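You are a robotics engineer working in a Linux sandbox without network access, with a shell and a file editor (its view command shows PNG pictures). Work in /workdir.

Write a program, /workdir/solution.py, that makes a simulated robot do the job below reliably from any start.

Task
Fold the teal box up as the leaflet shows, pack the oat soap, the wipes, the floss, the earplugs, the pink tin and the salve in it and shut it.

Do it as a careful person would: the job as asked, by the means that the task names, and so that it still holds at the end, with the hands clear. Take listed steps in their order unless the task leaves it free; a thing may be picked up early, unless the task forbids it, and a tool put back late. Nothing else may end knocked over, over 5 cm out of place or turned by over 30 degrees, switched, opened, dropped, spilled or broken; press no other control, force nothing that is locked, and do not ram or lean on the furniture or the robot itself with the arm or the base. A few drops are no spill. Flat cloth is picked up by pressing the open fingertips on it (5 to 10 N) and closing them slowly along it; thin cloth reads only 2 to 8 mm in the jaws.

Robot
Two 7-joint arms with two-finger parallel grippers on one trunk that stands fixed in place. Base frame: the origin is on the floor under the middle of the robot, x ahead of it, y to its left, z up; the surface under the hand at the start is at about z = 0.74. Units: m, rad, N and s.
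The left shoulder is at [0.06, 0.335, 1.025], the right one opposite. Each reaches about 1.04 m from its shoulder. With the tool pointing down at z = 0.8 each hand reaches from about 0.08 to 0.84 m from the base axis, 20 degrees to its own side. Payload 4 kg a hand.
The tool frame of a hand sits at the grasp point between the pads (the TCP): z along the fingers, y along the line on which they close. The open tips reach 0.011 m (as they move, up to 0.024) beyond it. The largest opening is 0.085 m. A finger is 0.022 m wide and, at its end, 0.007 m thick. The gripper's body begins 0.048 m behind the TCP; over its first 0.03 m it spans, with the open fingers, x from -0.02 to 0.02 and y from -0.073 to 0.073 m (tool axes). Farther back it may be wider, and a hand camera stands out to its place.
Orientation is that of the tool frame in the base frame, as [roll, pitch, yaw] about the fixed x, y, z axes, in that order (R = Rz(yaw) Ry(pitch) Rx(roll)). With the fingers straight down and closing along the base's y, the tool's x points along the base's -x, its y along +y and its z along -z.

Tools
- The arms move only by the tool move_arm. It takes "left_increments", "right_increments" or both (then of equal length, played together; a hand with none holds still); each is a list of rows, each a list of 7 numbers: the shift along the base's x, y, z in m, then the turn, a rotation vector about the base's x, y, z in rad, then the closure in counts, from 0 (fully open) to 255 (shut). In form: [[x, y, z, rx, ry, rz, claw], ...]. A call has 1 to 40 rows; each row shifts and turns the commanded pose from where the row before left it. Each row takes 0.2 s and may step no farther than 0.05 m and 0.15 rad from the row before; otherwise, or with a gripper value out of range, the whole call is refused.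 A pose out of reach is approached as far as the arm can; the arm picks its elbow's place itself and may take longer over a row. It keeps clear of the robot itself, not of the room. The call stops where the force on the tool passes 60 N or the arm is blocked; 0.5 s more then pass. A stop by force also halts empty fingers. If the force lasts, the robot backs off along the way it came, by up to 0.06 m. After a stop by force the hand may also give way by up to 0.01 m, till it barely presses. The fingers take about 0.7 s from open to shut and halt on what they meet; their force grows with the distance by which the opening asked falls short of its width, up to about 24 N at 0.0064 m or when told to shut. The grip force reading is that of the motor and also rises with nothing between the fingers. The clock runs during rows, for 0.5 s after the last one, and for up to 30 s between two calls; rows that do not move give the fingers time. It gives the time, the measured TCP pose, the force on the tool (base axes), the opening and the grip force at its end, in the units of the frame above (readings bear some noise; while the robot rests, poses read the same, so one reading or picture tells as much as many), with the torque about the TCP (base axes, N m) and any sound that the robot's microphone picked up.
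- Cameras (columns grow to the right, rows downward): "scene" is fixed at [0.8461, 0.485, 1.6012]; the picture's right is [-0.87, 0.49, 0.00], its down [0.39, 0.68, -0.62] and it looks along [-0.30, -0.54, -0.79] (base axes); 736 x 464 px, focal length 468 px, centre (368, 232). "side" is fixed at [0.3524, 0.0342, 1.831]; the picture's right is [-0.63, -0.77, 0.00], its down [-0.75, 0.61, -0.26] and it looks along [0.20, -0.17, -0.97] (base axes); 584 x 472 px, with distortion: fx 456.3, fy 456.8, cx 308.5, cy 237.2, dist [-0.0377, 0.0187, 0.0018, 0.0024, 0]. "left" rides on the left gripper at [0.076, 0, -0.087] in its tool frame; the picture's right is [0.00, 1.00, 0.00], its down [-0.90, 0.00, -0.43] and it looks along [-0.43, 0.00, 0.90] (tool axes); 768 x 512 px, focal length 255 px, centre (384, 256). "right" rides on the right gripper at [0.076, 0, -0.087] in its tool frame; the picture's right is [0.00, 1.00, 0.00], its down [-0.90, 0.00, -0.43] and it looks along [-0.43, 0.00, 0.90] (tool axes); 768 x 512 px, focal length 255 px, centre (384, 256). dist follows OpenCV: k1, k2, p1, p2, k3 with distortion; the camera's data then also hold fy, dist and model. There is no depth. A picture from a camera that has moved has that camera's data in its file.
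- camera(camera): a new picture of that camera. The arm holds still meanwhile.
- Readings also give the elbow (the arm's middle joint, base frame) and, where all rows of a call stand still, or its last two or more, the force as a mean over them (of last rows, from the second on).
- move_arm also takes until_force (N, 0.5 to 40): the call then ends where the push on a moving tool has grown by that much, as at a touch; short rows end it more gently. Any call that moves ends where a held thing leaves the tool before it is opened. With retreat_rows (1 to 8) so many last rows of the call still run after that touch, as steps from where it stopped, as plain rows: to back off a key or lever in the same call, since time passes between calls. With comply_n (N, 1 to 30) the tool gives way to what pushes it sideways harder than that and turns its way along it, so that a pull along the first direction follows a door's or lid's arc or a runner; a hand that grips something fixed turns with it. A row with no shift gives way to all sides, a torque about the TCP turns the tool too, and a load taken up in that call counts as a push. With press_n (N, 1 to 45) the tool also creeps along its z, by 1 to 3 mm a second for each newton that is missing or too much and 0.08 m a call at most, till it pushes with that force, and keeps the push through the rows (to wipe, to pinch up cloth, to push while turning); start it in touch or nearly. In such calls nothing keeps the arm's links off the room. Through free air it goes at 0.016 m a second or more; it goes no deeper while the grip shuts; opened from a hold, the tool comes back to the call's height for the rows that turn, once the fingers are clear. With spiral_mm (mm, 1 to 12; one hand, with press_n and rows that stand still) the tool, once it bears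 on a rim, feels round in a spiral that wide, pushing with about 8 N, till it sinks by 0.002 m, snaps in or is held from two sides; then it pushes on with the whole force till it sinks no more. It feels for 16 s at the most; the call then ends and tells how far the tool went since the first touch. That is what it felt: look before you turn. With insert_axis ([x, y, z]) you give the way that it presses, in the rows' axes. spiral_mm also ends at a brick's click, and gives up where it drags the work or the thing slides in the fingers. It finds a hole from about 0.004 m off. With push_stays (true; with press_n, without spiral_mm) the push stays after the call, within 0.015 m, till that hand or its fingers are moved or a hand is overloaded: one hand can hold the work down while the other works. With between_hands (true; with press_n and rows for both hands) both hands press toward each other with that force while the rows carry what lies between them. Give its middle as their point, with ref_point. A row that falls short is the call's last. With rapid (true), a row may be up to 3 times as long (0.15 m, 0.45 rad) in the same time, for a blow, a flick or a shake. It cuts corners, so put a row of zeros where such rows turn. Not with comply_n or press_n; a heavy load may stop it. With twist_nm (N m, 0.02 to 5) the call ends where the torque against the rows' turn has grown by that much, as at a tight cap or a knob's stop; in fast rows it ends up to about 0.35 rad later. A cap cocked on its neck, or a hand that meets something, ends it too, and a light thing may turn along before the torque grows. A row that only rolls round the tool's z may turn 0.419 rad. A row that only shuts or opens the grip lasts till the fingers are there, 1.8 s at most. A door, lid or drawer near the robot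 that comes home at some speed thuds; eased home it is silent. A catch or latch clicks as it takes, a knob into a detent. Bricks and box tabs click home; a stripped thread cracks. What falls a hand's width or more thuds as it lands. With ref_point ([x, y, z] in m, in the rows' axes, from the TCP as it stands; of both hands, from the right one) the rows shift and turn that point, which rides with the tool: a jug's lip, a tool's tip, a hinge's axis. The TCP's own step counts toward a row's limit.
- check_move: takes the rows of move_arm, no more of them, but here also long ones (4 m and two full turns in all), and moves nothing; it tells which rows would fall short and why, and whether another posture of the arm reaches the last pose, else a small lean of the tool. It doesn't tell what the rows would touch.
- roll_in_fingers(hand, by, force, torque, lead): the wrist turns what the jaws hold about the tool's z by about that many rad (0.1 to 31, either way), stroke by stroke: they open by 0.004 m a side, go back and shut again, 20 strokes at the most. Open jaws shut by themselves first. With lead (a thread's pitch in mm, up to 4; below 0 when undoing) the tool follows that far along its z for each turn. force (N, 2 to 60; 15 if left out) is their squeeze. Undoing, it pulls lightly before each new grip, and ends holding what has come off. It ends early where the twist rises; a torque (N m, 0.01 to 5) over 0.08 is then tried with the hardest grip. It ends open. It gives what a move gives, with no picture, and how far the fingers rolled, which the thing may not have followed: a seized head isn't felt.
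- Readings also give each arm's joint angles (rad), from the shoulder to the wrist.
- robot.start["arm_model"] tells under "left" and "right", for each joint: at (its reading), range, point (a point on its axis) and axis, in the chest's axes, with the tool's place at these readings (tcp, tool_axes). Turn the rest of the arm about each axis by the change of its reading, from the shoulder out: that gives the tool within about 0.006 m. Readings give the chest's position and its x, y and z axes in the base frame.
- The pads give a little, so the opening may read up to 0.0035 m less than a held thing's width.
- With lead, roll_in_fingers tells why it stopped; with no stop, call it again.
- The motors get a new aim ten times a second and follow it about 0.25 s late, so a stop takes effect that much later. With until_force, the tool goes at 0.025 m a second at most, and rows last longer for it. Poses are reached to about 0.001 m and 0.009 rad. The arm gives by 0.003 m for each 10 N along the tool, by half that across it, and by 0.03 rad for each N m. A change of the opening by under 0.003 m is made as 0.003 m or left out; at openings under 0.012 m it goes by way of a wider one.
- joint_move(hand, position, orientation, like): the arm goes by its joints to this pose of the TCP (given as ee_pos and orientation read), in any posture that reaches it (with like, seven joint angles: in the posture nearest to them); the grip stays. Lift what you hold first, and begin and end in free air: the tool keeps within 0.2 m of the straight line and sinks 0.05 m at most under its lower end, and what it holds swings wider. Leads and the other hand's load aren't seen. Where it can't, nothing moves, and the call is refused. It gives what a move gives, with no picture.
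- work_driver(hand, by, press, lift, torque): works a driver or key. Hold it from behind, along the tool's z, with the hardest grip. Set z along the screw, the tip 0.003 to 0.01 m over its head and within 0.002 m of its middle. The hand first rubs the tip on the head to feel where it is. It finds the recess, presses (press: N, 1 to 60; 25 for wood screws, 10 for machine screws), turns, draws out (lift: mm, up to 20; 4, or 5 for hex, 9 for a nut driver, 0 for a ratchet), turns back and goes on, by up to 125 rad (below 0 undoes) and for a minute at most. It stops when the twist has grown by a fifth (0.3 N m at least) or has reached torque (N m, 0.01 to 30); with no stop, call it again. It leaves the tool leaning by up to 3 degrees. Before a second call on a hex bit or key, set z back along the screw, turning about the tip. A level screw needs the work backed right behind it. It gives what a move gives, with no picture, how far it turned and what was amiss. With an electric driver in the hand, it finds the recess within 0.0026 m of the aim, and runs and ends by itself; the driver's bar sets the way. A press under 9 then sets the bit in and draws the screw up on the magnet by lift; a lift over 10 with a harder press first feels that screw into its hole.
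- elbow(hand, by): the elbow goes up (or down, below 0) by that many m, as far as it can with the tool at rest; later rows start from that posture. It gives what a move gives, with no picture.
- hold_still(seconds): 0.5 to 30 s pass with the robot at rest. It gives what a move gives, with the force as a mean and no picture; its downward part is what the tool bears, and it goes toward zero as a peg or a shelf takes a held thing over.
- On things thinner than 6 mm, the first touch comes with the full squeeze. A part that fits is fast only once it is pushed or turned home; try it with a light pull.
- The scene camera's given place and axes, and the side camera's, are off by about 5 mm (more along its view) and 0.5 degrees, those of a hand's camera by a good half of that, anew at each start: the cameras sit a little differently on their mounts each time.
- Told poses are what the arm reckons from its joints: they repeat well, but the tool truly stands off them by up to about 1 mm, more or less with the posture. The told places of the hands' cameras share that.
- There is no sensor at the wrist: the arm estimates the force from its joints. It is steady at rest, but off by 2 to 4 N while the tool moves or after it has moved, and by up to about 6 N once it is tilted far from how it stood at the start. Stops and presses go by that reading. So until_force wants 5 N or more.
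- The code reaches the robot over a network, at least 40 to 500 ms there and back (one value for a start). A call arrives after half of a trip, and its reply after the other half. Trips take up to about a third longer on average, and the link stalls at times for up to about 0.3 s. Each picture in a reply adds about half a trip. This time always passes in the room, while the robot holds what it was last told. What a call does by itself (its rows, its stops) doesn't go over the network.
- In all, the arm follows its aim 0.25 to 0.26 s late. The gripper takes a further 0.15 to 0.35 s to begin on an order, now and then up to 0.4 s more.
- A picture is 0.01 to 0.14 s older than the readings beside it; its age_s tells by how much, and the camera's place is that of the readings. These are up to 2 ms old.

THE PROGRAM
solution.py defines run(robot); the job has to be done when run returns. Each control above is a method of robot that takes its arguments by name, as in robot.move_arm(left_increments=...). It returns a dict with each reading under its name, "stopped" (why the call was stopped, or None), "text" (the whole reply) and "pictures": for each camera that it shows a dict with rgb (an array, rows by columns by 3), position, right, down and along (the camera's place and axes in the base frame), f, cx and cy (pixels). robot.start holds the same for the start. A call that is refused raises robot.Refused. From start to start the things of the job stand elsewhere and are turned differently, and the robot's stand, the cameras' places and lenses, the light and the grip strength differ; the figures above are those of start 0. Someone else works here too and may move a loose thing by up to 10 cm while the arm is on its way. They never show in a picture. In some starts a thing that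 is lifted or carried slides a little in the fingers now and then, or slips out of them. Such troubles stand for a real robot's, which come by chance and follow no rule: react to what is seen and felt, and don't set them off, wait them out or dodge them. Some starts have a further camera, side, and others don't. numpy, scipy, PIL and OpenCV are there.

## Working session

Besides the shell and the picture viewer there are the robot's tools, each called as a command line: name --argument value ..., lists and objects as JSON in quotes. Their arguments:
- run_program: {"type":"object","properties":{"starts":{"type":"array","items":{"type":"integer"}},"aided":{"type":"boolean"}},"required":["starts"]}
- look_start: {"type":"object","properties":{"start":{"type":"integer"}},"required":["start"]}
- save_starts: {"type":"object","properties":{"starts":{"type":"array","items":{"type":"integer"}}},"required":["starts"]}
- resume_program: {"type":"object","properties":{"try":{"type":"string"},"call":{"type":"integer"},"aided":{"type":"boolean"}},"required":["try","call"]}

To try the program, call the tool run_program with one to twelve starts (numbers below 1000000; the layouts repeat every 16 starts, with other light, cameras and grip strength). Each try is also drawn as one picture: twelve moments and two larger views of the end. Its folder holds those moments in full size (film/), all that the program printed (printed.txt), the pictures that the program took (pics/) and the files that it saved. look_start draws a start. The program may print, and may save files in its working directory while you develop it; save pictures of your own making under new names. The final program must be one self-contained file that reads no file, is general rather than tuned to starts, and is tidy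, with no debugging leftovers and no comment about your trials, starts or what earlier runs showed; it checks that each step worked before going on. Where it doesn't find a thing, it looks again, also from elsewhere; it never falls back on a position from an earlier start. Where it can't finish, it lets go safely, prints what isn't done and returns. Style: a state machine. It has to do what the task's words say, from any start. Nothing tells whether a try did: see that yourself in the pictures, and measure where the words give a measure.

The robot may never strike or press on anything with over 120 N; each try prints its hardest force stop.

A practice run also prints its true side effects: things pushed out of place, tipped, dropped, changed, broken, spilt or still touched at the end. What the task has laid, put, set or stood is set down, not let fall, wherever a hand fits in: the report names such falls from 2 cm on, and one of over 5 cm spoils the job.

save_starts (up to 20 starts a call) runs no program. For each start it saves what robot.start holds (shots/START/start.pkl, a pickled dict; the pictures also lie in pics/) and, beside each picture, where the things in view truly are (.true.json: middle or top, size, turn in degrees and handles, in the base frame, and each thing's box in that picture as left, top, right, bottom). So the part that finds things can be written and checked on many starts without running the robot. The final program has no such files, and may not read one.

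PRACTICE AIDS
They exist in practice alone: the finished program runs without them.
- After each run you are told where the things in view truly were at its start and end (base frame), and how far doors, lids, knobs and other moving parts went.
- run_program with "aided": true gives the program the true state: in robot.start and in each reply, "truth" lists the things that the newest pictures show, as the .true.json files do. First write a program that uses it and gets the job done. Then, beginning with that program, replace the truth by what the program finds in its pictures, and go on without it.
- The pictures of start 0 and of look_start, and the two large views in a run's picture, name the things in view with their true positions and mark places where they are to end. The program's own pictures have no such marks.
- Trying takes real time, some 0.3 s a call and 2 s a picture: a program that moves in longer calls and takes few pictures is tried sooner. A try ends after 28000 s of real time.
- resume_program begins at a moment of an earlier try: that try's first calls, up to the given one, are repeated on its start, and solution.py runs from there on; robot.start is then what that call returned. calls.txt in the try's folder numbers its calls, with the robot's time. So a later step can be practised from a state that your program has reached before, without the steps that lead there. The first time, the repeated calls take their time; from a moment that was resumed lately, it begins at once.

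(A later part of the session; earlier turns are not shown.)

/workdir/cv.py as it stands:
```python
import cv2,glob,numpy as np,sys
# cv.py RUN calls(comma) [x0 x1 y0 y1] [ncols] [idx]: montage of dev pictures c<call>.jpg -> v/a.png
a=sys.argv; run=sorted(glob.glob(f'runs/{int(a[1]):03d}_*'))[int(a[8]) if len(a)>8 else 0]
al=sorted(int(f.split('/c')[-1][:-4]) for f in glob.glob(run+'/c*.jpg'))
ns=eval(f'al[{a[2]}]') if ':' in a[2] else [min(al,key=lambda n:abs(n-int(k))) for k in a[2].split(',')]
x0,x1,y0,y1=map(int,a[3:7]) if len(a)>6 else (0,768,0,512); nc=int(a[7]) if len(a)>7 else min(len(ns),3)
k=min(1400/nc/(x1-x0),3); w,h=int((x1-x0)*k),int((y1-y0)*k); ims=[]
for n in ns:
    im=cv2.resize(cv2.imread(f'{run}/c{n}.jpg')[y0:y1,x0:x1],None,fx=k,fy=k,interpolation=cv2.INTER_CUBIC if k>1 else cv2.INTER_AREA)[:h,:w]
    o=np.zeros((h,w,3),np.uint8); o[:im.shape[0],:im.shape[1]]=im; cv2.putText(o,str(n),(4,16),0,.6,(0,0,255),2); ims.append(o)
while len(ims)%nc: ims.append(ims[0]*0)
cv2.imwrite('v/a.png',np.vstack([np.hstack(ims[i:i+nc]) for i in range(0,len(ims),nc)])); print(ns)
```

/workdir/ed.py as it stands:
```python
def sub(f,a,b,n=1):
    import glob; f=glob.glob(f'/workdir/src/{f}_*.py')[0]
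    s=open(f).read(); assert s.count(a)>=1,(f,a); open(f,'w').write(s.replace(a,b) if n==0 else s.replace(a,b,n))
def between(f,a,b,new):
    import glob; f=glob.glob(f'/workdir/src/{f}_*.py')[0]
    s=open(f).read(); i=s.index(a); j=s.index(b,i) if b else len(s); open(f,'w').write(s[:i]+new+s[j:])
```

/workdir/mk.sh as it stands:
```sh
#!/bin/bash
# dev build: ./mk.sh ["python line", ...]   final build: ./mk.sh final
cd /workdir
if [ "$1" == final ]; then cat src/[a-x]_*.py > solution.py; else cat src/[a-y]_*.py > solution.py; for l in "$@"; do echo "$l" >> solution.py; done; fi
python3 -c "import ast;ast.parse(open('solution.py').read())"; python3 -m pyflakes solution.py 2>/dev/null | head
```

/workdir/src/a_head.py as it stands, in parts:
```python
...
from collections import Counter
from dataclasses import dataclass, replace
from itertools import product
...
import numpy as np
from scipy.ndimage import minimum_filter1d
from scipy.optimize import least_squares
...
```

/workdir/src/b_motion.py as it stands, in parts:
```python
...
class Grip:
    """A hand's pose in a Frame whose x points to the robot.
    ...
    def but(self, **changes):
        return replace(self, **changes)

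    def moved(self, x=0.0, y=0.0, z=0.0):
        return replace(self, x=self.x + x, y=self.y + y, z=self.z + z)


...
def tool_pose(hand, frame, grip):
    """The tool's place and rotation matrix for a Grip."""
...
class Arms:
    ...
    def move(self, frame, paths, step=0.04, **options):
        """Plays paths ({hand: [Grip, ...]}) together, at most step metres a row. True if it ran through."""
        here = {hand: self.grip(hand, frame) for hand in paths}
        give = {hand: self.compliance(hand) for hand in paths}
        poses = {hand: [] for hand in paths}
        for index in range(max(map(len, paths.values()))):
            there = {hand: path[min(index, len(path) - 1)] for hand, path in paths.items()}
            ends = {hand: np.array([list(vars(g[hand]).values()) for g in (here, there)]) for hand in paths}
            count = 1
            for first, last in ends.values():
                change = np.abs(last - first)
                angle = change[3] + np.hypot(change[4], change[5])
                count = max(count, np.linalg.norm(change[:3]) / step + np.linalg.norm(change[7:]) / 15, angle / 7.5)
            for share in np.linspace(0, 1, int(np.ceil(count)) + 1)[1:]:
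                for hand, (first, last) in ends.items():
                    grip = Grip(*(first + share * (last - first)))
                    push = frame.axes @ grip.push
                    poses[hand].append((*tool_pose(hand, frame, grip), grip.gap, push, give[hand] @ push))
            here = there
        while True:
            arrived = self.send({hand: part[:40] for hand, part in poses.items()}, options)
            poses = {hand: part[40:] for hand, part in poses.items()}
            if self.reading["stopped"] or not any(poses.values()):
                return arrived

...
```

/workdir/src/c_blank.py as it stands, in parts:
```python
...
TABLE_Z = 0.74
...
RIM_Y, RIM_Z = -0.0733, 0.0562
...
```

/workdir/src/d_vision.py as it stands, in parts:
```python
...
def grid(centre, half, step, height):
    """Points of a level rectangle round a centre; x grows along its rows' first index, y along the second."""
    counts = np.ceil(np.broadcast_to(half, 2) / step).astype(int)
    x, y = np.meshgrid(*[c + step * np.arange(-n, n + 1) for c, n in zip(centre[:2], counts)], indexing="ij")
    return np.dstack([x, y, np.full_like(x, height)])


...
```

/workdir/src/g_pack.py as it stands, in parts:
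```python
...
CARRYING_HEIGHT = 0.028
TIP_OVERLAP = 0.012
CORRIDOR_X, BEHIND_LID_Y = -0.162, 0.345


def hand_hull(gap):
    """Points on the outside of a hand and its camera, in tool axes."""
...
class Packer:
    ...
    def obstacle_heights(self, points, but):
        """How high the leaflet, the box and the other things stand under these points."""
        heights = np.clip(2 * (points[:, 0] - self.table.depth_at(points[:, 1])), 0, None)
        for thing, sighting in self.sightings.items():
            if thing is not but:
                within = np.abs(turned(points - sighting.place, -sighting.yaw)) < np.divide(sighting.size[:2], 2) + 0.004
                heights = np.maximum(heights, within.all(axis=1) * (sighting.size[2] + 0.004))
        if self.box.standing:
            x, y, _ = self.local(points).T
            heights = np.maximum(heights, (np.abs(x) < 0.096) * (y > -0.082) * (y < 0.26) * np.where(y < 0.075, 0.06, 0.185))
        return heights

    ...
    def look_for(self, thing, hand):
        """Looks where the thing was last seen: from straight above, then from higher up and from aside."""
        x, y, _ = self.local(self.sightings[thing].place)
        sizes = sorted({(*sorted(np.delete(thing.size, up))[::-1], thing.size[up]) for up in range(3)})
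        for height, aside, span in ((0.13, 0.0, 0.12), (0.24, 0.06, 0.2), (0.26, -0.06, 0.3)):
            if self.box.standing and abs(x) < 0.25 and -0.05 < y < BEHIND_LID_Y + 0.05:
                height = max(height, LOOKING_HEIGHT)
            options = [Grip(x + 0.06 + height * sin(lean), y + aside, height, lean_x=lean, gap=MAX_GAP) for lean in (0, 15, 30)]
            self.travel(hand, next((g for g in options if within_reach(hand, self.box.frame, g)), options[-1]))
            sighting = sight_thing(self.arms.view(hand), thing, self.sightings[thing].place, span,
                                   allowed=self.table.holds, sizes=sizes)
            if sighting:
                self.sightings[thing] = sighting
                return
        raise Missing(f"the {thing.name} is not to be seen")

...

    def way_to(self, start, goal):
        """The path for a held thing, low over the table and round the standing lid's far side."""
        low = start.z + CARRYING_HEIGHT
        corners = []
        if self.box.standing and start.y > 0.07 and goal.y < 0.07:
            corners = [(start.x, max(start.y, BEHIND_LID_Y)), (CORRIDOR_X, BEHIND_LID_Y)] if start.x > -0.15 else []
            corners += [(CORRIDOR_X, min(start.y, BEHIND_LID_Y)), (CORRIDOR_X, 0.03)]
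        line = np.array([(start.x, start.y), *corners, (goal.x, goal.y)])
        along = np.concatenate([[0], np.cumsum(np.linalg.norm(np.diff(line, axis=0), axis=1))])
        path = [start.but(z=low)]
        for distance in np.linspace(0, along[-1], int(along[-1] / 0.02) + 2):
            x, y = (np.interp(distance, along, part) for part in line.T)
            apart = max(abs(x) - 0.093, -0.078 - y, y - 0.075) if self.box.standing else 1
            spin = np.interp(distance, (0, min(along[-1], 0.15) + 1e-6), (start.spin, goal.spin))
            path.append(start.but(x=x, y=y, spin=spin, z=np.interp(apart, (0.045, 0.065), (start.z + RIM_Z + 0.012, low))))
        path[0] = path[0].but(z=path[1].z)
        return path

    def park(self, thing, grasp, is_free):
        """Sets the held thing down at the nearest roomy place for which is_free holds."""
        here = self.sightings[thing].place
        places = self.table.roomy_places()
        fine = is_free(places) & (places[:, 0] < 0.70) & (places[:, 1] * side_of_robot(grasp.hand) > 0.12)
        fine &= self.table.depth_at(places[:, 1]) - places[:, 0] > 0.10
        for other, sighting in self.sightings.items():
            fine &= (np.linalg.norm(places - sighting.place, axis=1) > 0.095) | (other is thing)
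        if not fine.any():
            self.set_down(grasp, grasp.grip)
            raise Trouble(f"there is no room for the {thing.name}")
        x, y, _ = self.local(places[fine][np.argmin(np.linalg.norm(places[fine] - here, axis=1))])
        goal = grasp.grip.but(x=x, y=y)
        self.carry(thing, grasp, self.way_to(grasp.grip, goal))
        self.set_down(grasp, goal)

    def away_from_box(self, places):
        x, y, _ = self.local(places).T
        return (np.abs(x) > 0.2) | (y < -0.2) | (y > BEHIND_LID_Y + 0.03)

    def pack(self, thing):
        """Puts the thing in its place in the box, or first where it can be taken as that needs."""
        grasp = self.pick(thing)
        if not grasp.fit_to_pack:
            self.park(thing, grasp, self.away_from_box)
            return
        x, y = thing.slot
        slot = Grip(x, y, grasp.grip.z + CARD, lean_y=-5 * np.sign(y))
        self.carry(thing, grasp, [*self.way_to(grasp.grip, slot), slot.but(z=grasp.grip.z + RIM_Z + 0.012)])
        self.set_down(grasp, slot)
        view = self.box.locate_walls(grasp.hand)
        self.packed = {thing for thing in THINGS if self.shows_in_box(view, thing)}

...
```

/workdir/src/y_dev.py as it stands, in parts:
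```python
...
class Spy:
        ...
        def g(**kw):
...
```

resume_program --try "042_start13" --call 84 --aided true

```text
start 13: the program ran to its end; ended at 596 s after 174 calls; force stops 0; side effects: mini plugs is still touched; picture: runs/044_start13/film.png
truly, at the start (base frame, m): teal box middle [0.581, 0.1, 0.741], turned -177.0 degrees; oat soap middle [0.484, 0.487, 0.75], turned 178.0 degrees; teal box inside top [0.581, 0.098, 0.743], turned -177.0 degrees; wipes middle [0.79, 0.367, 0.749], turned -132.0 degrees; floss middle [0.663, 0.41, 0.748], turned 49.0 degrees; earplugs middle [0.589, -0.312, 0.75], turned 154.0 degrees; pink tin middle [0.458, -0.235, 0.749], turned -106.0 degrees; salve middle [0.703, -0.246, 0.749], turned -96.0 degrees; teal box right lid wing middle [0.486, -0.111, 0.741], turned to 0.0 degrees (shut 90.0, open 0.0); teal box lid middle [0.593, -0.101, 0.741], turned to 0.0 degrees (shut 90.0, open 0.0); teal box lid flap middle [0.599, -0.195, 0.741], turned to 0.0 degrees (shut 90.0, open 0.0); teal box right back ear middle [0.469, -0.01, 0.741], turned to 0.0 degrees (shut 90.0, open 0.0); teal box back wall middle [0.587, -0.003, 0.741], turned to -0.0 degrees (shut 90.0, open 0.0); teal box left lid wing middle [0.7, -0.098, 0.741], turned to 0.0 degrees (shut 90.0, open 0.0); teal box inner wall middle [0.571, 0.262, 0.741], turned to -0.0 degrees (shut 90.0, open 0.0); teal box wall top middle [0.573, 0.233, 0.741], turned to -0.0 degrees (shut 90.0, open 0.0)
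truly, at the end (base frame, m): teal box middle [0.505, 0.11, 0.741], turned -179.0 degrees; oat soap middle [0.466, 0.131, 0.753], turned 179.0 degrees; teal box inside top [0.505, 0.108, 0.743], turned -179.0 degrees; wipes middle [0.507, 0.08, 0.752], turned -178.0 degrees; floss middle [0.456, 0.079, 0.751], turned 1.0 degrees; earplugs middle [0.575, 0.106, 0.806], turned -179.0 degrees; pink tin middle [0.493, -0.37, 0.749], turned -106.0 degrees; salve middle [0.703, -0.246, 0.749], turned -96.0 degrees; teal box left side middle [0.597, 0.112, 0.768], turned to 89.5 degrees (shut 90.0, open 0.0); teal box left back ear middle [0.569, 0.038, 0.768], turned to 89.5 degrees (shut 90.0, open 0.0); teal box left front ear middle [0.566, 0.185, 0.768], turned to 89.6 degrees (shut 90.0, open 0.0); teal box wall top middle [0.504, 0.183, 0.794], turned to 92.4 degrees (shut 90.0, open 0.0); teal box inner wall middle [0.504, 0.18, 0.768], turned to 86.8 degrees (shut 90.0, open 0.0); teal box front wall middle [0.503, 0.187, 0.768], turned to 89.5 degrees (shut 90.0, open 0.0); teal box back wall middle [0.507, 0.01, 0.754], turned to 28.5 degrees (shut 90.0, open 0.0); teal box right back ear middle [0.444, 0.035, 0.768], turned to 89.5 degrees (shut 90.0, open 0.0)
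truly, parts that move: teal box right lid wing turns from 90 (shut) to 0 (open) degrees: 0 at the start, 0 to 172 on the way, 89.9 at the end; teal box lid turns from 90 (shut) to 0 (open) degrees: 0 at the start, -0.3 to 0.1 on the way, 0.1 at the end; teal box lid flap turns from 90 (shut) to 0 (open) degrees: 0 at the start, 0 to 99.9 on the way, 50.4 at the end; teal box right back ear turns from 90 (shut) to 0 (open) degrees: 0 at the start, -28.9 to 172 on the way, 89.5 at the end; teal box back wall turns from 90 (shut) to 0 (open) degrees: -0 at the start, -0.1 to 89.2 on the way, 28.5 at the end; teal box left lid wing turns from 90 (shut) to 0 (open) degrees: 0 at the start, 0 to 172 on the way, 90.2 at the end; teal box inner wall turns from 90 (shut) to 0 (open) degrees: -0 at the start, -0 to 139.8 on the way, 86.8 at the end; teal box wall top turns from 90 (shut) to 0 (open) degrees: -0 at the start, -0 to 93.8 on the way, 92.4 at the end
```

```bash
cd /workdir; ./ll | cut -c1-150 | grep  "lock_inner\|roll_inner\|front_wall:\(18\|20\)\|upright:11\|>>\|raise_flap:12" | head -40; ./ll | awk '/== back_wall/{p=1} p' | sed 's/ [a-z]*=.*//' | cut -c1-150
```

```text
 120 raise_flap:12 l e[1 -2 -2] F[-1 -17 5] g0 r e[1 0 -2] F[0 7 34] g0 (565,084) -179 iw=20 lbe=91 ls=65 rbe=91 rs=64 wt=15
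 125 raise_front_wall:18 l e[0 1 1] F[3 3 -5] g3 (565,084) -179 fw=43 iw=31 lbe=91 ls=65 rbe=91 rs=64
 127 raise_front_wall:20 l e[0 -1 -1] F[1 0 -1] g30 (565,084) -179 fw=38 iw=33 lbe=91 ls=65 rbe=91 rs=64
 134 stand_sides_upright:11 r e[1 0 1] F[1 1 1] g85 (565,084) -179 fw=38 iw=33 lbe=91 ls=78 rbe=91 rs=78
 135 stand_sides_upright:11 r e[0 0 2] F[1 0 4] g78 (565,084) -179 fw=38 iw=33 lbe=91 ls=82 rbe=91 rs=82
 136 stand_sides_upright:11 r e[0 0 2] F[2 0 4] g70 (565,084) -179 fw=38 iw=33 lbe=91 ls=88 rbe=91 rs=88
 137 stand_sides_upright:11 r e[2 0 -3] F[-1 -1 8] g71 (565,084) -179 fw=38 iw=33 lbe=90 ls=92 rbe=90 rs=92
 138 roll_inner_wall:10 l e[-1 0 -1] F[3 1 -2] g0 (565,084) -179 fw=36 iw=35 lbe=90 lfe=93 rbe=90 rs=92
 139 roll_inner_wall:11 l e[0 0 0] F[1 1 2] g40 (565,084) -179 fw=84 iw=83 lbe=90 lfe=93 ls=92 rbe=90 wt=11
 140 roll_inner_wall:12 l e[0 2 3] F[4 0 6] g36 (565,084) -179 fw=85 iw=121 lbe=90 lfe=93 rbe=90 rfe=93 wt=12
 141 roll_inner_wall:13 l e[0 1 1] F[1 2 4] g28 (565,084) -179 fw=90 iw=140 lbe=90 lfe=90 ls=92 rbe=90 wt=12
 142 lock_inner_wall:7 l e[0 1 4] F[3 3 8] g15 (565,084) -179 fw=91 iw=132 lbe=90 lfe=90 rbe=90 rfe=90 wt=37
 143 lock_inner_wall:8 l e[0 -1 5] F[4 1 26] g9 (565,084) -179 fw=91 iw=124 lbe=90 lfe=90 rbe=89 rfe=90 wt=55
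 144 lock_inner_wall:9 r e[1 1 -1] F[1 0 0] g0 (566,084) -179 fw=90 iw=121 lbe=90 lfe=90 ls=92 rfe=90 rs=92 wt=59
 145 lock_inner_wall:10 r e[1 0 0] F[3 3 10] g0 (566,084) -179.0 t1 fw=90 iw=120 lbe=90 lfe=90 ls=92 rfe=90 rs=92 wt=59
 146 lock_inner_wall:12 r e[2 1 1] F[3 4 47] g0 (566,084) -179.0 t1 fw=90 iw=119 lbe=90 lfe=90 ls=92 rfe=90 rs=92 wt=61
 147 lock_inner_wall:13 l e[0 -1 3] F[2 0 39] g9 (566,084) -179.0 t1 fw=90 iw=111 lbe=90 lfe=90 ls=92 rfe=90 rs=92 wt=69
 148 lock_inner_wall:14 l e[0 -1 3] F[4 0 6] g9 (566,084) -179.0 t1 fw=90 iw=110 lbe=90 lfe=90 ls=92 rfe=90 rs=92 wt=71
 >> 149 move_arm heard: click, click
 149 lock_inner_wall:15 l e[0 -1 0] F[2 -1 -1] g30 (566,085) -179.0 t2 fw=90 iw=87 lbe=90 lfe=90 ls=90 rfe=90 rs=90 wt=93
 150 lock_inner_wall:20 l e[0 -1 0] F[2 -1 -1] g30 (566,085) -179.0 t2 fw=90 iw=87 lbe=90 lfe=90 ls=90 rfe=90 rs=90 wt=94
 151 lock_inner_wall:21 r e[1 0 -1] F[0 0 0] g0 (566,085) -179 fw=90 iw=87 lbe=90 lfe=90 ls=90 rfe=90 rs=90 wt=93
 152 lock_inner_wall:22 l e[0 -2 -1] F[2 -1 -2] g30 (566,085) -179 fw=90 iw=87 lfe=90 ls=90 rbe=89 rfe=90 rs=90 wt=93
 163 raise_flap:12 r e[2 0 -2] F[16 1 6] g0 l e[1 -1 -2] F[-5 1 34] g0 (565,085) -179 lbe=90 rbe=89 rlw=36 rs=90
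 170 raise_flap:12 r e[-1 1 -1] F[-17 1 5] g0 l e[1 -1 -2] F[10 0 36] g0 (566,085) -179 lbe=90 llw=36 ls=90 rbe=89 rlw=90
 179 raise_flap:12 r e[-1 2 -3] F[0 16 4] g0 l e[1 -1 -2] F[3 -6 34] g0 (566,085) -179 lbe=90 llw=90 lf=35 rbe=89 rlw=90 rs=90
 >> 255 move_arm right hand out of reach, approached as far as the arm can: row 24 (row 24: joint 4 at its end (1 is at the shoulder); short by 0.021 
 >> 257 move_arm stopped in row 1 (right hand): the force on the tool changed by as much as was asked; the commanded pose now lies on the row's line, 
== back_wall call 181 t 412 (566,085) -179
 183 locate_walls:4 l e[1 0 0] F[2 1 -1] g85 (566,085) -179
 # fit 1 z [0.566 0.0851 180.7942] 1.0 err [0. -0.1] -0.2
 185 hold:3 l e[-1 -1 0] F[2 1 0] g0 (566,085) -179
 186 hold:4 l e[0 -1 -1] F[3 1 35] g0 (566,085) -179
 187 raise_back_wall:9 r e[-2 0 -1] F[1 1 0] g0 (566,085) -179
 188 raise_back_wall:10 r e[-1 0 1] F[0 1 1] g0 (566,085) -179
 189 raise_back_wall:11 r e[-1 1 0] F[1 0 -2] g0 (566,085) -179
 191 locate_walls:4 l e[-1 0 0] F[0 -1 -1] g85 (566,085) -179
 # fit 1 z [0.5657 0.0853 180.8861] 1.0 err [0.3 -0.3] -0.1
 # covered 0 0.385 1.0 
== pack call 192 t 450 (566,085) -179
 # see oat soap [0.484 0.487 0.75] 177 0.02 sc 0.93 err [0. 0. 0.] tilt 0
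 196 pick:8 l e[0 0 0] F[1 0 0] g85 (566,085) -179
 # see oat soap [0.484 0.487 0.75] 177 0.02 sc 0.80 err [0. 0. 0.] tilt 0
 198 pick:14 l e[1 0 0] F[1 -1 0] g60 (566,085) -179
 199 pick:15 l e[0 0 0] F[1 -1 1] g60 (566,085) -179
 200 pick:16 l e[0 0 0] F[1 -1 0] g36 (566,085) -179
 201 carry:3 l e[1 0 0] F[2 1 0] g36 (566,085) -179
 202 set_down:2 l e[0 0 1] F[2 1 2] g36 (566,085) -179
 203 set_down:4 l e[0 0 0] F[2 1 1] g45 (566,085) -179
 204 set_down:5 l e[1 0 -1] F[2 2 0] g45 (566,085) -179
 205 locate_walls:4 l e[1 0 0] F[1 0 1] g85 (566,085) -179
 # fit 1 z [0.5657 0.085 180.8707] 1.0 err [0.3 -0.] -0.1
 # see oat soap [0.5204 0.1043 0.753] 0 0.02 sc 0.96 err [-1. -1. 0.] tilt 0
== pack call 206 t 481 (566,085) -179
 # see wipes [0.789 0.368 0.749] 48 0.018 sc 1.46 err [-1. 1. 0.] tilt 0
 210 pick:8 l e[1 1 0] F[0 -1 0] g85 (566,085) -179
 # see wipes [0.79 0.367 0.749] 48 0.018 sc 1.33 err [0. 0. 0.] tilt 0
 212 pick:14 l e[0 0 0] F[1 0 1] g62 (566,085) -179
 213 pick:15 l e[0 0 0] F[1 0 0] g62 (566,085) -179
 214 pick:16 l e[0 -1 0] F[0 0 -1] g37 (566,085) -179
 215 carry:3 l e[0 0 0] F[1 0 1] g37 (566,085) -179
 216 set_down:2 l e[0 0 1] F[0 0 2] g37 (566,085) -179
 217 set_down:4 l e[0 -1 0] F[2 1 0] g46 (566,085) -179
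 218 set_down:5 l e[0 0 0] F[2 0 -1] g46 (566,085) -179
== pack call 218 t 505 (566,085) -179
 # see wipes [0.695 0.3164 0.749] 48 0.018 sc 1.48 err [0. 1. 0.] tilt 0
 222 pick:8 l e[0 1 1] F[1 0 -3] g85 (566,085) -179
 # see wipes [0.695 0.3144 0.749] 48 0.018 sc 1.22 err [0. -1. 0.] tilt 0
 224 pick:14 l e[1 0 0] F[2 0 -1] g62 (566,085) -179
 225 pick:15 l e[0 0 0] F[1 0 0] g62 (566,085) -179
 226 pick:16 l e[0 0 1] F[-1 1 0] g37 (566,085) -179
 227 carry:3 l e[0 1 1] F[2 0 -2] g37 (566,085) -179
 228 set_down:2 l e[0 1 2] F[2 -2 4] g37 (566,085) -179
 229 set_down:4 l e[0 0 0] F[1 -1 1] g45 (566,085) -179
 230 set_down:5 l e[1 0 1] F[3 1 -2] g45 (566,085) -179
 231 locate_walls:4 l e[0 1 -1] F[1 1 0] g85 (566,085) -179
 # fit 1 z [0.566 0.0851 180.8795] 1.0 err [0. -0.1] -0.1
 # see oat soap [0.5196 0.1054 0.753] 0 0.02 sc 0.97 err [-1. 0. 0.] tilt 0
 # see wipes [0.5644 0.0551 0.752] 0 0.018 sc 1.47 err [-2. -1. 0.] tilt 0
== pack call 232 t 535 (566,085) -179
 # see floss [0.663 0.411 0.7485] 51 0.017 sc 1.43 err [-0. 1. 1.] tilt 0
 236 pick:8 l e[1 0 0] F[2 1 0] g85 (566,085) -179
 # see floss [0.662 0.41 0.7485] 51 0.017 sc 0.89 err [-1. 0. 1.] tilt 0
 238 pick:14 l e[0 0 0] F[2 0 -1] g58 (566,085) -179
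 239 pick:15 l e[0 1 0] F[1 0 0] g58 (566,085) -179
 240 pick:16 l e[0 0 0] F[1 0 -2] g33 (566,085) -179
 241 carry:3 l e[1 0 -1] F[2 1 0] g33 (566,085) -179
 242 set_down:2 l e[0 1 1] F[2 -1 2] g33 (566,085) -179
 243 set_down:4 l e[0 1 0] F[1 0 -1] g41 (566,085) -179
 244 set_down:5 l e[0 1 0] F[0 1 0] g41 (566,085) -179
 245 locate_walls:4 l e[0 1 1] F[3 1 0] g85 (566,085) -179
 # fit 1 z [0.5657 0.085 180.8944] 1.0 err [0.3 -0.] -0.1
 # see oat soap [0.5194 0.1093 0.753] 0 0.02 sc 0.99 err [-2. 0. 0.] tilt 0
 # see wipes [0.5642 0.055 0.752] 0 0.018 sc 1.46 err [-2. -1. 0.] tilt 0
 # see floss [0.5122 0.0552 0.7515] 0 0.017 sc 0.99 err [-1. 0. 1.] tilt 0
== pack call 246 t 568 (566,085) -179
 # see earplugs [0.5869 -0.3729 0.75] 156 0.02 sc 1.42 err [-0. -2. 0.] tilt 0
 250 pick:8 r e[-1 0 0] F[-1 -1 -1] g85 (566,085) -179
 # see earplugs [0.5869 -0.3729 0.75] 156 0.02 sc 1.32 err [-0. -2. 0.] tilt 0
 252 pick:14 r e[1 0 0] F[0 0 -1] g56 (566,085) -179
 253 pick:15 r e[0 1 0] F[0 0 0] g56 (566,085) -179
 254 pick:16 r e[0 1 1] F[0 -2 1] g31 (566,085) -179
 >> 255 move_arm right hand out of reach, approached as far as the arm can: row 24 (row 24: joint 4 at its end (1 is at the shoulder); short by 0.021 
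 256 carry:3 r e[1 1 -1] F[1 1 -1] g31 (504,11) -179
 >> 257 move_arm stopped in row 1 (right hand): the force on the tool changed by as much as was asked; the commanded pose now lies on the row's line, 
 257 set_down:2 r e[0 0 0] F[-1 1 1] g31 (505,11) -179
TROUBLE a hand did not get where it was sent: stopped in row 1 (right hand): the force on the tool changed by as much as was asked; the commanded pose
END 258 595 (505,11) -179
 oat soap [39. -22.] 0.753 0
 wipes [-1. 30.] 0.752 0
 floss [50. 30.] 0.751 0
 earplugs [-70. 5.] 0.806 5
 pink tin [20. 480.] 0.749 0
 salve [-192. 359.] 0.749 0
```

View /workdir/runs/044_start13/film.png

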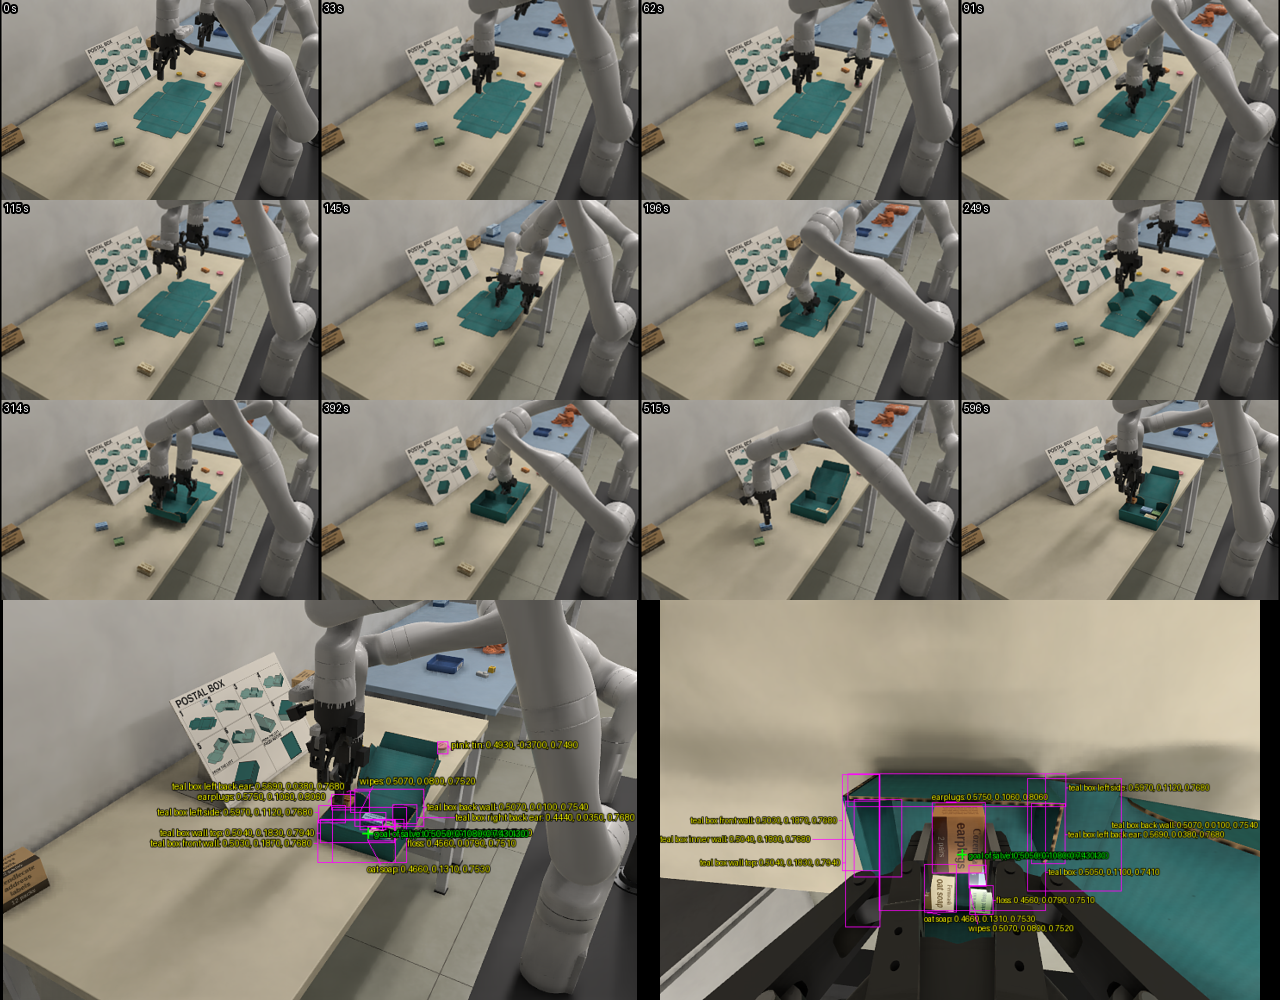

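```bash
cd /workdir && python3 - <<'E'
from ed import *
sub('g','''CORRIDOR_X, BEHIND_LID_Y = -0.162, 0.345
''','')
sub('g','''            heights = np.maximum(heights, (np.abs(x) < 0.096) * (y > -0.082) * (y < 0.26) * np.where(y < 0.075, 0.06, 0.185))
''','''            box = np.interp(y, (0.075, 0.2), (RIM_Z, 0.155)) * (np.abs(x) < 0.096) * (y > -0.082) * (y < 0.275)
            heights = np.maximum(heights, box)
''')
sub('g',"-0.05 < y < BEHIND_LID_Y + 0.05","-0.05 < y < 0.38")
sub('g',"(y > BEHIND_LID_Y + 0.03)","(y > 0.36)")
between('g',"    def way_to(self","    def park(",'''    def way_to(self, thing, grasp, goal):
        """The straight way for a held thing, no higher than it and the hand need to clear what is below."""
        start, frame = grasp.grip, self.box.frame
        count = int(np.hypot(goal.x - start.x, goal.y - start.y) / 0.015) + 4
        path = [Grip(*values) for values in np.linspace(astuple(start), astuple(goal.but(z=start.z)), count)]
        underside = grid((0, 0), 0.036, 0.012, TABLE_Z).reshape(-1, 3)
        lifts = []
        for grip in path:
            place, axes = tool_pose(grasp.hand, frame, grip)
            hull = np.vstack([place + hand_hull(grasp.width) @ axes.T, underside + place * (1, 1, 0)])
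            lifts.append(np.max(self.obstacle_heights(hull, thing) - hull[:, 2] + TABLE_Z) + 0.012)
        lifts = np.maximum(maximum_filter1d(lifts, 3), CARRYING_HEIGHT)
        slope = 0.025 * np.abs(np.subtract.outer(range(count), range(count)))
        return [grip.moved(z=lift) for grip, lift in zip(path, np.max(lifts - slope, axis=1))]

''')
sub('g',"self.way_to(grasp.grip, goal))","self.way_to(thing, grasp, goal))")
sub('g',"[*self.way_to(grasp.grip, slot), slot.but(z=grasp.grip.z + RIM_Z + 0.012)])","self.way_to(thing, grasp, slot))")
sub('a',"from dataclasses import dataclass, replace","from dataclasses import astuple, dataclass, replace")
sub('a',"import minimum_filter1d","import maximum_filter1d, minimum_filter1d")
sub('b',"np.array([list(vars(g[hand]).values()) for g in (here, there)])","np.array([astuple(here[hand]), astuple(there[hand])])")
E
./mk.sh "DEV['retry']=False" "DEV['scene']=('lower_lid','tuck_flap')"
```

```text
(no output)
```

resume_program --try "044_start13" --call 246 --aided true

```text
start 13: the program ran to its end; ended at 731 s after 77 calls; force stops 0; side effects: none; picture: runs/045_start13/film.png
truly, at the start (base frame, m): teal box middle [0.581, 0.1, 0.741], turned -177.0 degrees; oat soap middle [0.484, 0.487, 0.75], turned 178.0 degrees; teal box inside top [0.581, 0.098, 0.743], turned -177.0 degrees; wipes middle [0.79, 0.367, 0.749], turned -132.0 degrees; floss middle [0.663, 0.41, 0.748], turned 49.0 degrees; earplugs middle [0.589, -0.312, 0.75], turned 154.0 degrees; pink tin middle [0.458, -0.235, 0.749], turned -106.0 degrees; salve middle [0.703, -0.246, 0.749], turned -96.0 degrees; teal box right lid wing middle [0.486, -0.111, 0.741], turned to 0.0 degrees (shut 90.0, open 0.0); teal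 box lid middle [0.593, -0.101, 0.741], turned to 0.0 degrees (shut 90.0, open 0.0); teal box lid flap middle [0.599, -0.195, 0.741], turned to 0.0 degrees (shut 90.0, open 0.0); teal box right back ear middle [0.469, -0.01, 0.741], turned to 0.0 degrees (shut 90.0, open 0.0); teal box back wall middle [0.587, -0.003, 0.741], turned to -0.0 degrees (shut 90.0, open 0.0); teal box left lid wing middle [0.7, -0.098, 0.741], turned to 0.0 degrees (shut 90.0, open 0.0); teal box inner wall middle [0.571, 0.262, 0.741], turned to -0.0 degrees (shut 90.0, open 0.0); teal box wall top middle [0.573, 0.233, 0.741], turned to -0.0 degrees (shut 90.0, open 0.0)
truly, at the end (base frame, m): teal box middle [0.565, 0.09, 0.741], turned -179.0 degrees; oat soap middle [0.521, 0.113, 0.753], turned 179.0 degrees; teal box inside top [0.565, 0.088, 0.743], turned -179.0 degrees; wipes middle [0.566, 0.057, 0.752], turned -179.0 degrees; floss middle [0.513, 0.06, 0.751], turned 1.0 degrees; earplugs middle [0.576, 0.111, 0.753], turned -179.0 degrees; pink tin middle [0.622, 0.058, 0.752], turned -106.0 degrees; salve middle [0.624, 0.111, 0.752], turned -98.0 degrees; teal box wall top middle [0.564, 0.163, 0.794], turned to 91.7 degrees (shut 90.0, open 0.0); teal box right front ear middle [0.502, 0.162, 0.768], turned to 89.6 degrees (shut 90.0, open 0.0); teal box front wall middle [0.564, 0.167, 0.768], turned to 89.5 degrees (shut 90.0, open 0.0); teal box inner wall middle [0.564, 0.16, 0.768], turned to 87.6 degrees (shut 90.0, open 0.0); teal box lid flap middle [0.564, 0.155, 0.769], turned to 86.1 degrees (shut 90.0, open 0.0); teal box right back ear middle [0.504, 0.015, 0.768], turned to 89.5 degrees (shut 90.0, open 0.0); teal box back wall middle [0.567, 0.012, 0.768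], turned to 87.7 degrees (shut 90.0, open 0.0); teal box lid middle [0.565, 0.083, 0.793], turned to 93.5 degrees (shut 90.0, open 0.0)
truly, parts that move: teal box right lid wing turns from 90 (shut) to 0 (open) degrees: 0 at the start, 0 to 172 on the way, 89.9 at the end; teal box lid turns from 90 (shut) to 0 (open) degrees: 0 at the start, -0.3 to 93.5 on the way, 93.5 at the end; teal box lid flap turns from 90 (shut) to 0 (open) degrees: 0 at the start, 0 to 103.7 on the way, 86.1 at the end; teal box right back ear turns from 90 (shut) to 0 (open) degrees: 0 at the start, -21.9 to 172 on the way, 89.5 at the end; teal box back wall turns from 90 (shut) to 0 (open) degrees: -0 at the start, -0.1 to 90.5 on the way, 87.7 at the end; teal box left lid wing turns from 90 (shut) to 0 (open) degrees: 0 at the start, 0 to 172 on the way, 89.4 at the end; teal box inner wall turns from 90 (shut) to 0 (open) degrees: -0 at the start, -0 to 139.8 on the way, 87.6 at the end; teal box wall top turns from 90 (shut) to 0 (open) degrees: -0 at the start, -0 to 93.8 on the way, 91.7 at the end
```

```bash
cd /workdir; ./ll | grep -v "pick:\|set_down:[45]\|# see" | cut -c1-150; python3 cv.py 45 -16: 280 520 130 330 4
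```

```text
#### runs/045_start13
resumed /workdir/runs/044_start13/states.pkl 246 pack 0.004899999999999688
== pack call 246 t 568 (566,085) -179 llw=90 lf=50 rbe=90 rfe=90 rlw=90 rs=90 wt=92
 255 carry:3 r e[1 0 0] F[0 -1 -1] g31 (566,085) -179 fw=90 iw=87 lbe=90 lfe=90 ls=90 rfe=90 rs=90 wt=92
 256 set_down:2 r e[1 0 1] F[0 1 4] g31 (566,085) -179 fw=90 iw=87 lbe=90 lfe=90 ls=90 rfe=90 rs=90 wt=92
 259 locate_walls:4 r e[0 1 0] F[-1 0 0] g85 (566,085) -179 bw=33 fw=90 iw=87 rbe=90 rfe=90 rlw=90 rs=90 wt=92
 # fit 1 z [0.5665 0.0831 180.8699] 1.0 err [-0.5 1.9] -0.1
== pack call 260 t 600 (566,085) -179 bw=33 fw=90 iw=87 rbe=90 rfe=90 rlw=90 rs=90 wt=92
 269 carry:3 r e[-1 0 0] F[1 1 0] g42 (566,085) -179 bw=33 fw=90 iw=87 lbe=90 lfe=90 ls=90 rbe=90 wt=92
 270 set_down:2 r e[-1 -1 1] F[0 0 2] g42 (566,085) -179 bw=33 fw=90 iw=87 lbe=90 lfe=90 ls=90 rbe=90 wt=92
 >> 273 move_arm right hand out of reach, approached as far as the arm can: row 5 (row 5: joint 4 at its end (1 is at the shoulder); short by 0.029 m 
 274 locate_walls:4 r e[0 0 1] F[0 0 0] g85 (566,085) -179 bw=33 fw=90 iw=87 rbe=90 rfe=90 rlw=90 rs=90 wt=92
 # fit 1 z [0.5667 0.0833 180.8222] 1.0 err [-0.7 1.7] -0.2
== pack call 275 t 635 (566,085) -179 bw=33 fw=90 iw=87 rbe=90 rfe=90 rlw=90 rs=90 wt=92
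 284 carry:3 r e[-1 1 -1] F[0 1 -1] g34 (566,085) -179 bw=33 fw=90 iw=87 lbe=90 lfe=90 ls=90 rfe=90 wt=92
 285 set_down:2 r e[-1 -1 7] F[1 0 8] g34 (566,085) -179 bw=33 fw=90 iw=87 lbe=90 lfe=90 ls=90 rfe=90 wt=92
 >> 288 move_arm right hand out of reach, approached as far as the arm can: row 5 (row 5: joint 4 at its end (1 is at the shoulder); short by 0.022 m 
 289 locate_walls:4 r e[0 1 0] F[-1 1 -1] g85 (566,085) -179 bw=33 fw=90 iw=87 rbe=90 rfe=90 rlw=90 rs=90 wt=92
 # fit 1 z [0.5669 0.0832 180.9142] 1.0 err [-0.9 1.8] -0.1
== pack call 290 t 669 (566,085) -179 bw=33 fw=90 iw=87 rbe=90 rfe=90 rlw=90 rs=90 wt=92
== shut call 290 t 669 (566,085) -179 bw=33 fw=90 iw=87 rbe=90 rfe=90 rlw=90 rs=90 wt=92
 292 locate_walls:4 l e[0 1 -1] F[2 -1 -1] g85 (566,085) -179 llw=90 lf=50 rbe=90 rfe=90 rlw=90 rs=90 wt=92
 # fit 1 z [0.5662 0.085 180.8939] 1.0 err [-0.2 -0.] -0.1
 295 lower_lid:7 l e[0 0 -1] F[3 2 0] g0 (566,085) -179 fw=90 iw=87 ls=90 lf=50 rfe=90 rlw=90 rs=90 wt=92
 297 lower_lid:8 l e[2 1 -2] F[3 -4 18] g0 (566,085) -179 fw=90 iw=87 ls=90 lf=50 rfe=90 rlw=90 rs=90 wt=92
 299 lower_lid:10 r e[1 -1 0] F[1 0 0] g0 (566,085) -179 fw=90 iw=87 llw=90 lf=50 rfe=90 rlw=90 wt=92
 301 lower_lid:12 r e[0 1 1] F[1 3 0] g0 (566,085) -179 fw=90 iw=87 llw=90 l=13 lf=50 rfe=90 rlw=90 wt=92
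 303 lower_lid:13 r e[1 -1 2] F[1 1 5] g0 (566,084) -179 bw=90 fw=90 iw=87 l=68 lf=50 rfe=90 rlw=90 wt=92
 305 lower_lid:14 l e[1 0 0] F[4 2 -2] g0 (566,084) -179 bw=90 fw=90 iw=87 l=70 lf=44 rfe=90 rlw=90 wt=92
 307 tuck_flap:13 l e[0 0 0] F[2 -1 0] g44 (566,084) -179 bw=90 fw=90 iw=87 llw=90 l=69 lf=44 rlw=90 wt=92
 309 tuck_flap:15 l e[0 0 0] F[2 0 1] g44 (566,084) -179 bw=90 fw=90 iw=87 llw=90 l=69 lf=44 rlw=90 wt=92
 311 tuck_flap:17 r e[1 0 0] F[1 0 0] g0 (566,085) -179 bw=90 fw=90 iw=87 lbe=90 l=67 lf=51 rbe=90 wt=92
 313 tuck_flap:20 l e[-1 -2 0] F[3 -4 2] g28 r e[0 0 0] F[1 4 1] g0 (566,086) -179 bw=88 fw=90 iw=87 lbe=90 l=68 lf=104 rbe=90 wt=92
 315 tuck_flap:21 l e[0 0 1] F[4 -2 2] g32 (566,086) -179 bw=90 fw=90 iw=87 lbe=90 l=80 lf=101 rbe=90 wt=92
 317 tuck_flap:22 l e[1 0 0] F[1 0 -1] g30 r e[1 0 0] F[0 0 0] g0 (565,09) -179 bw=87 fw=90 iw=87 lbe=89 l=85 lf=92 rbe=89 wt=92
 319 tuck_flap:24 l e[1 -1 -2] F[-1 2 6] g30 (565,09) -179 bw=88 fw=90 iw=88 lbe=90 l=94 lf=86 rbe=90 wt=92
 321 tuck_flap:25 l e[1 0 0] F[1 0 -1] g30 r e[0 0 0] F[1 0 0] g0 (565,09) -179 bw=88 fw=90 iw=88 llw=89 l=94 lf=86 rfe=90 wt=92
The box is folded, packed and shut.
END 323 731 (565,09) -179 bw=88 fw=90 iw=88 l=94 lf=86 rbe=90 rfe=90 wt=92
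 oat soap [44. -24.] 0.753 0
 wipes [-0. 33.] 0.752 0
 floss [53. 29.] 0.751 0
 earplugs [-11. -21.] 0.753 0
 pink tin [-56. 33.] 0.752 0
 salve [-59. -20.] 0.752 0
[293, 295, 297, 299, 301, 303, 305, 307, 309, 311, 313, 315, 317, 319, 321, 323]
```

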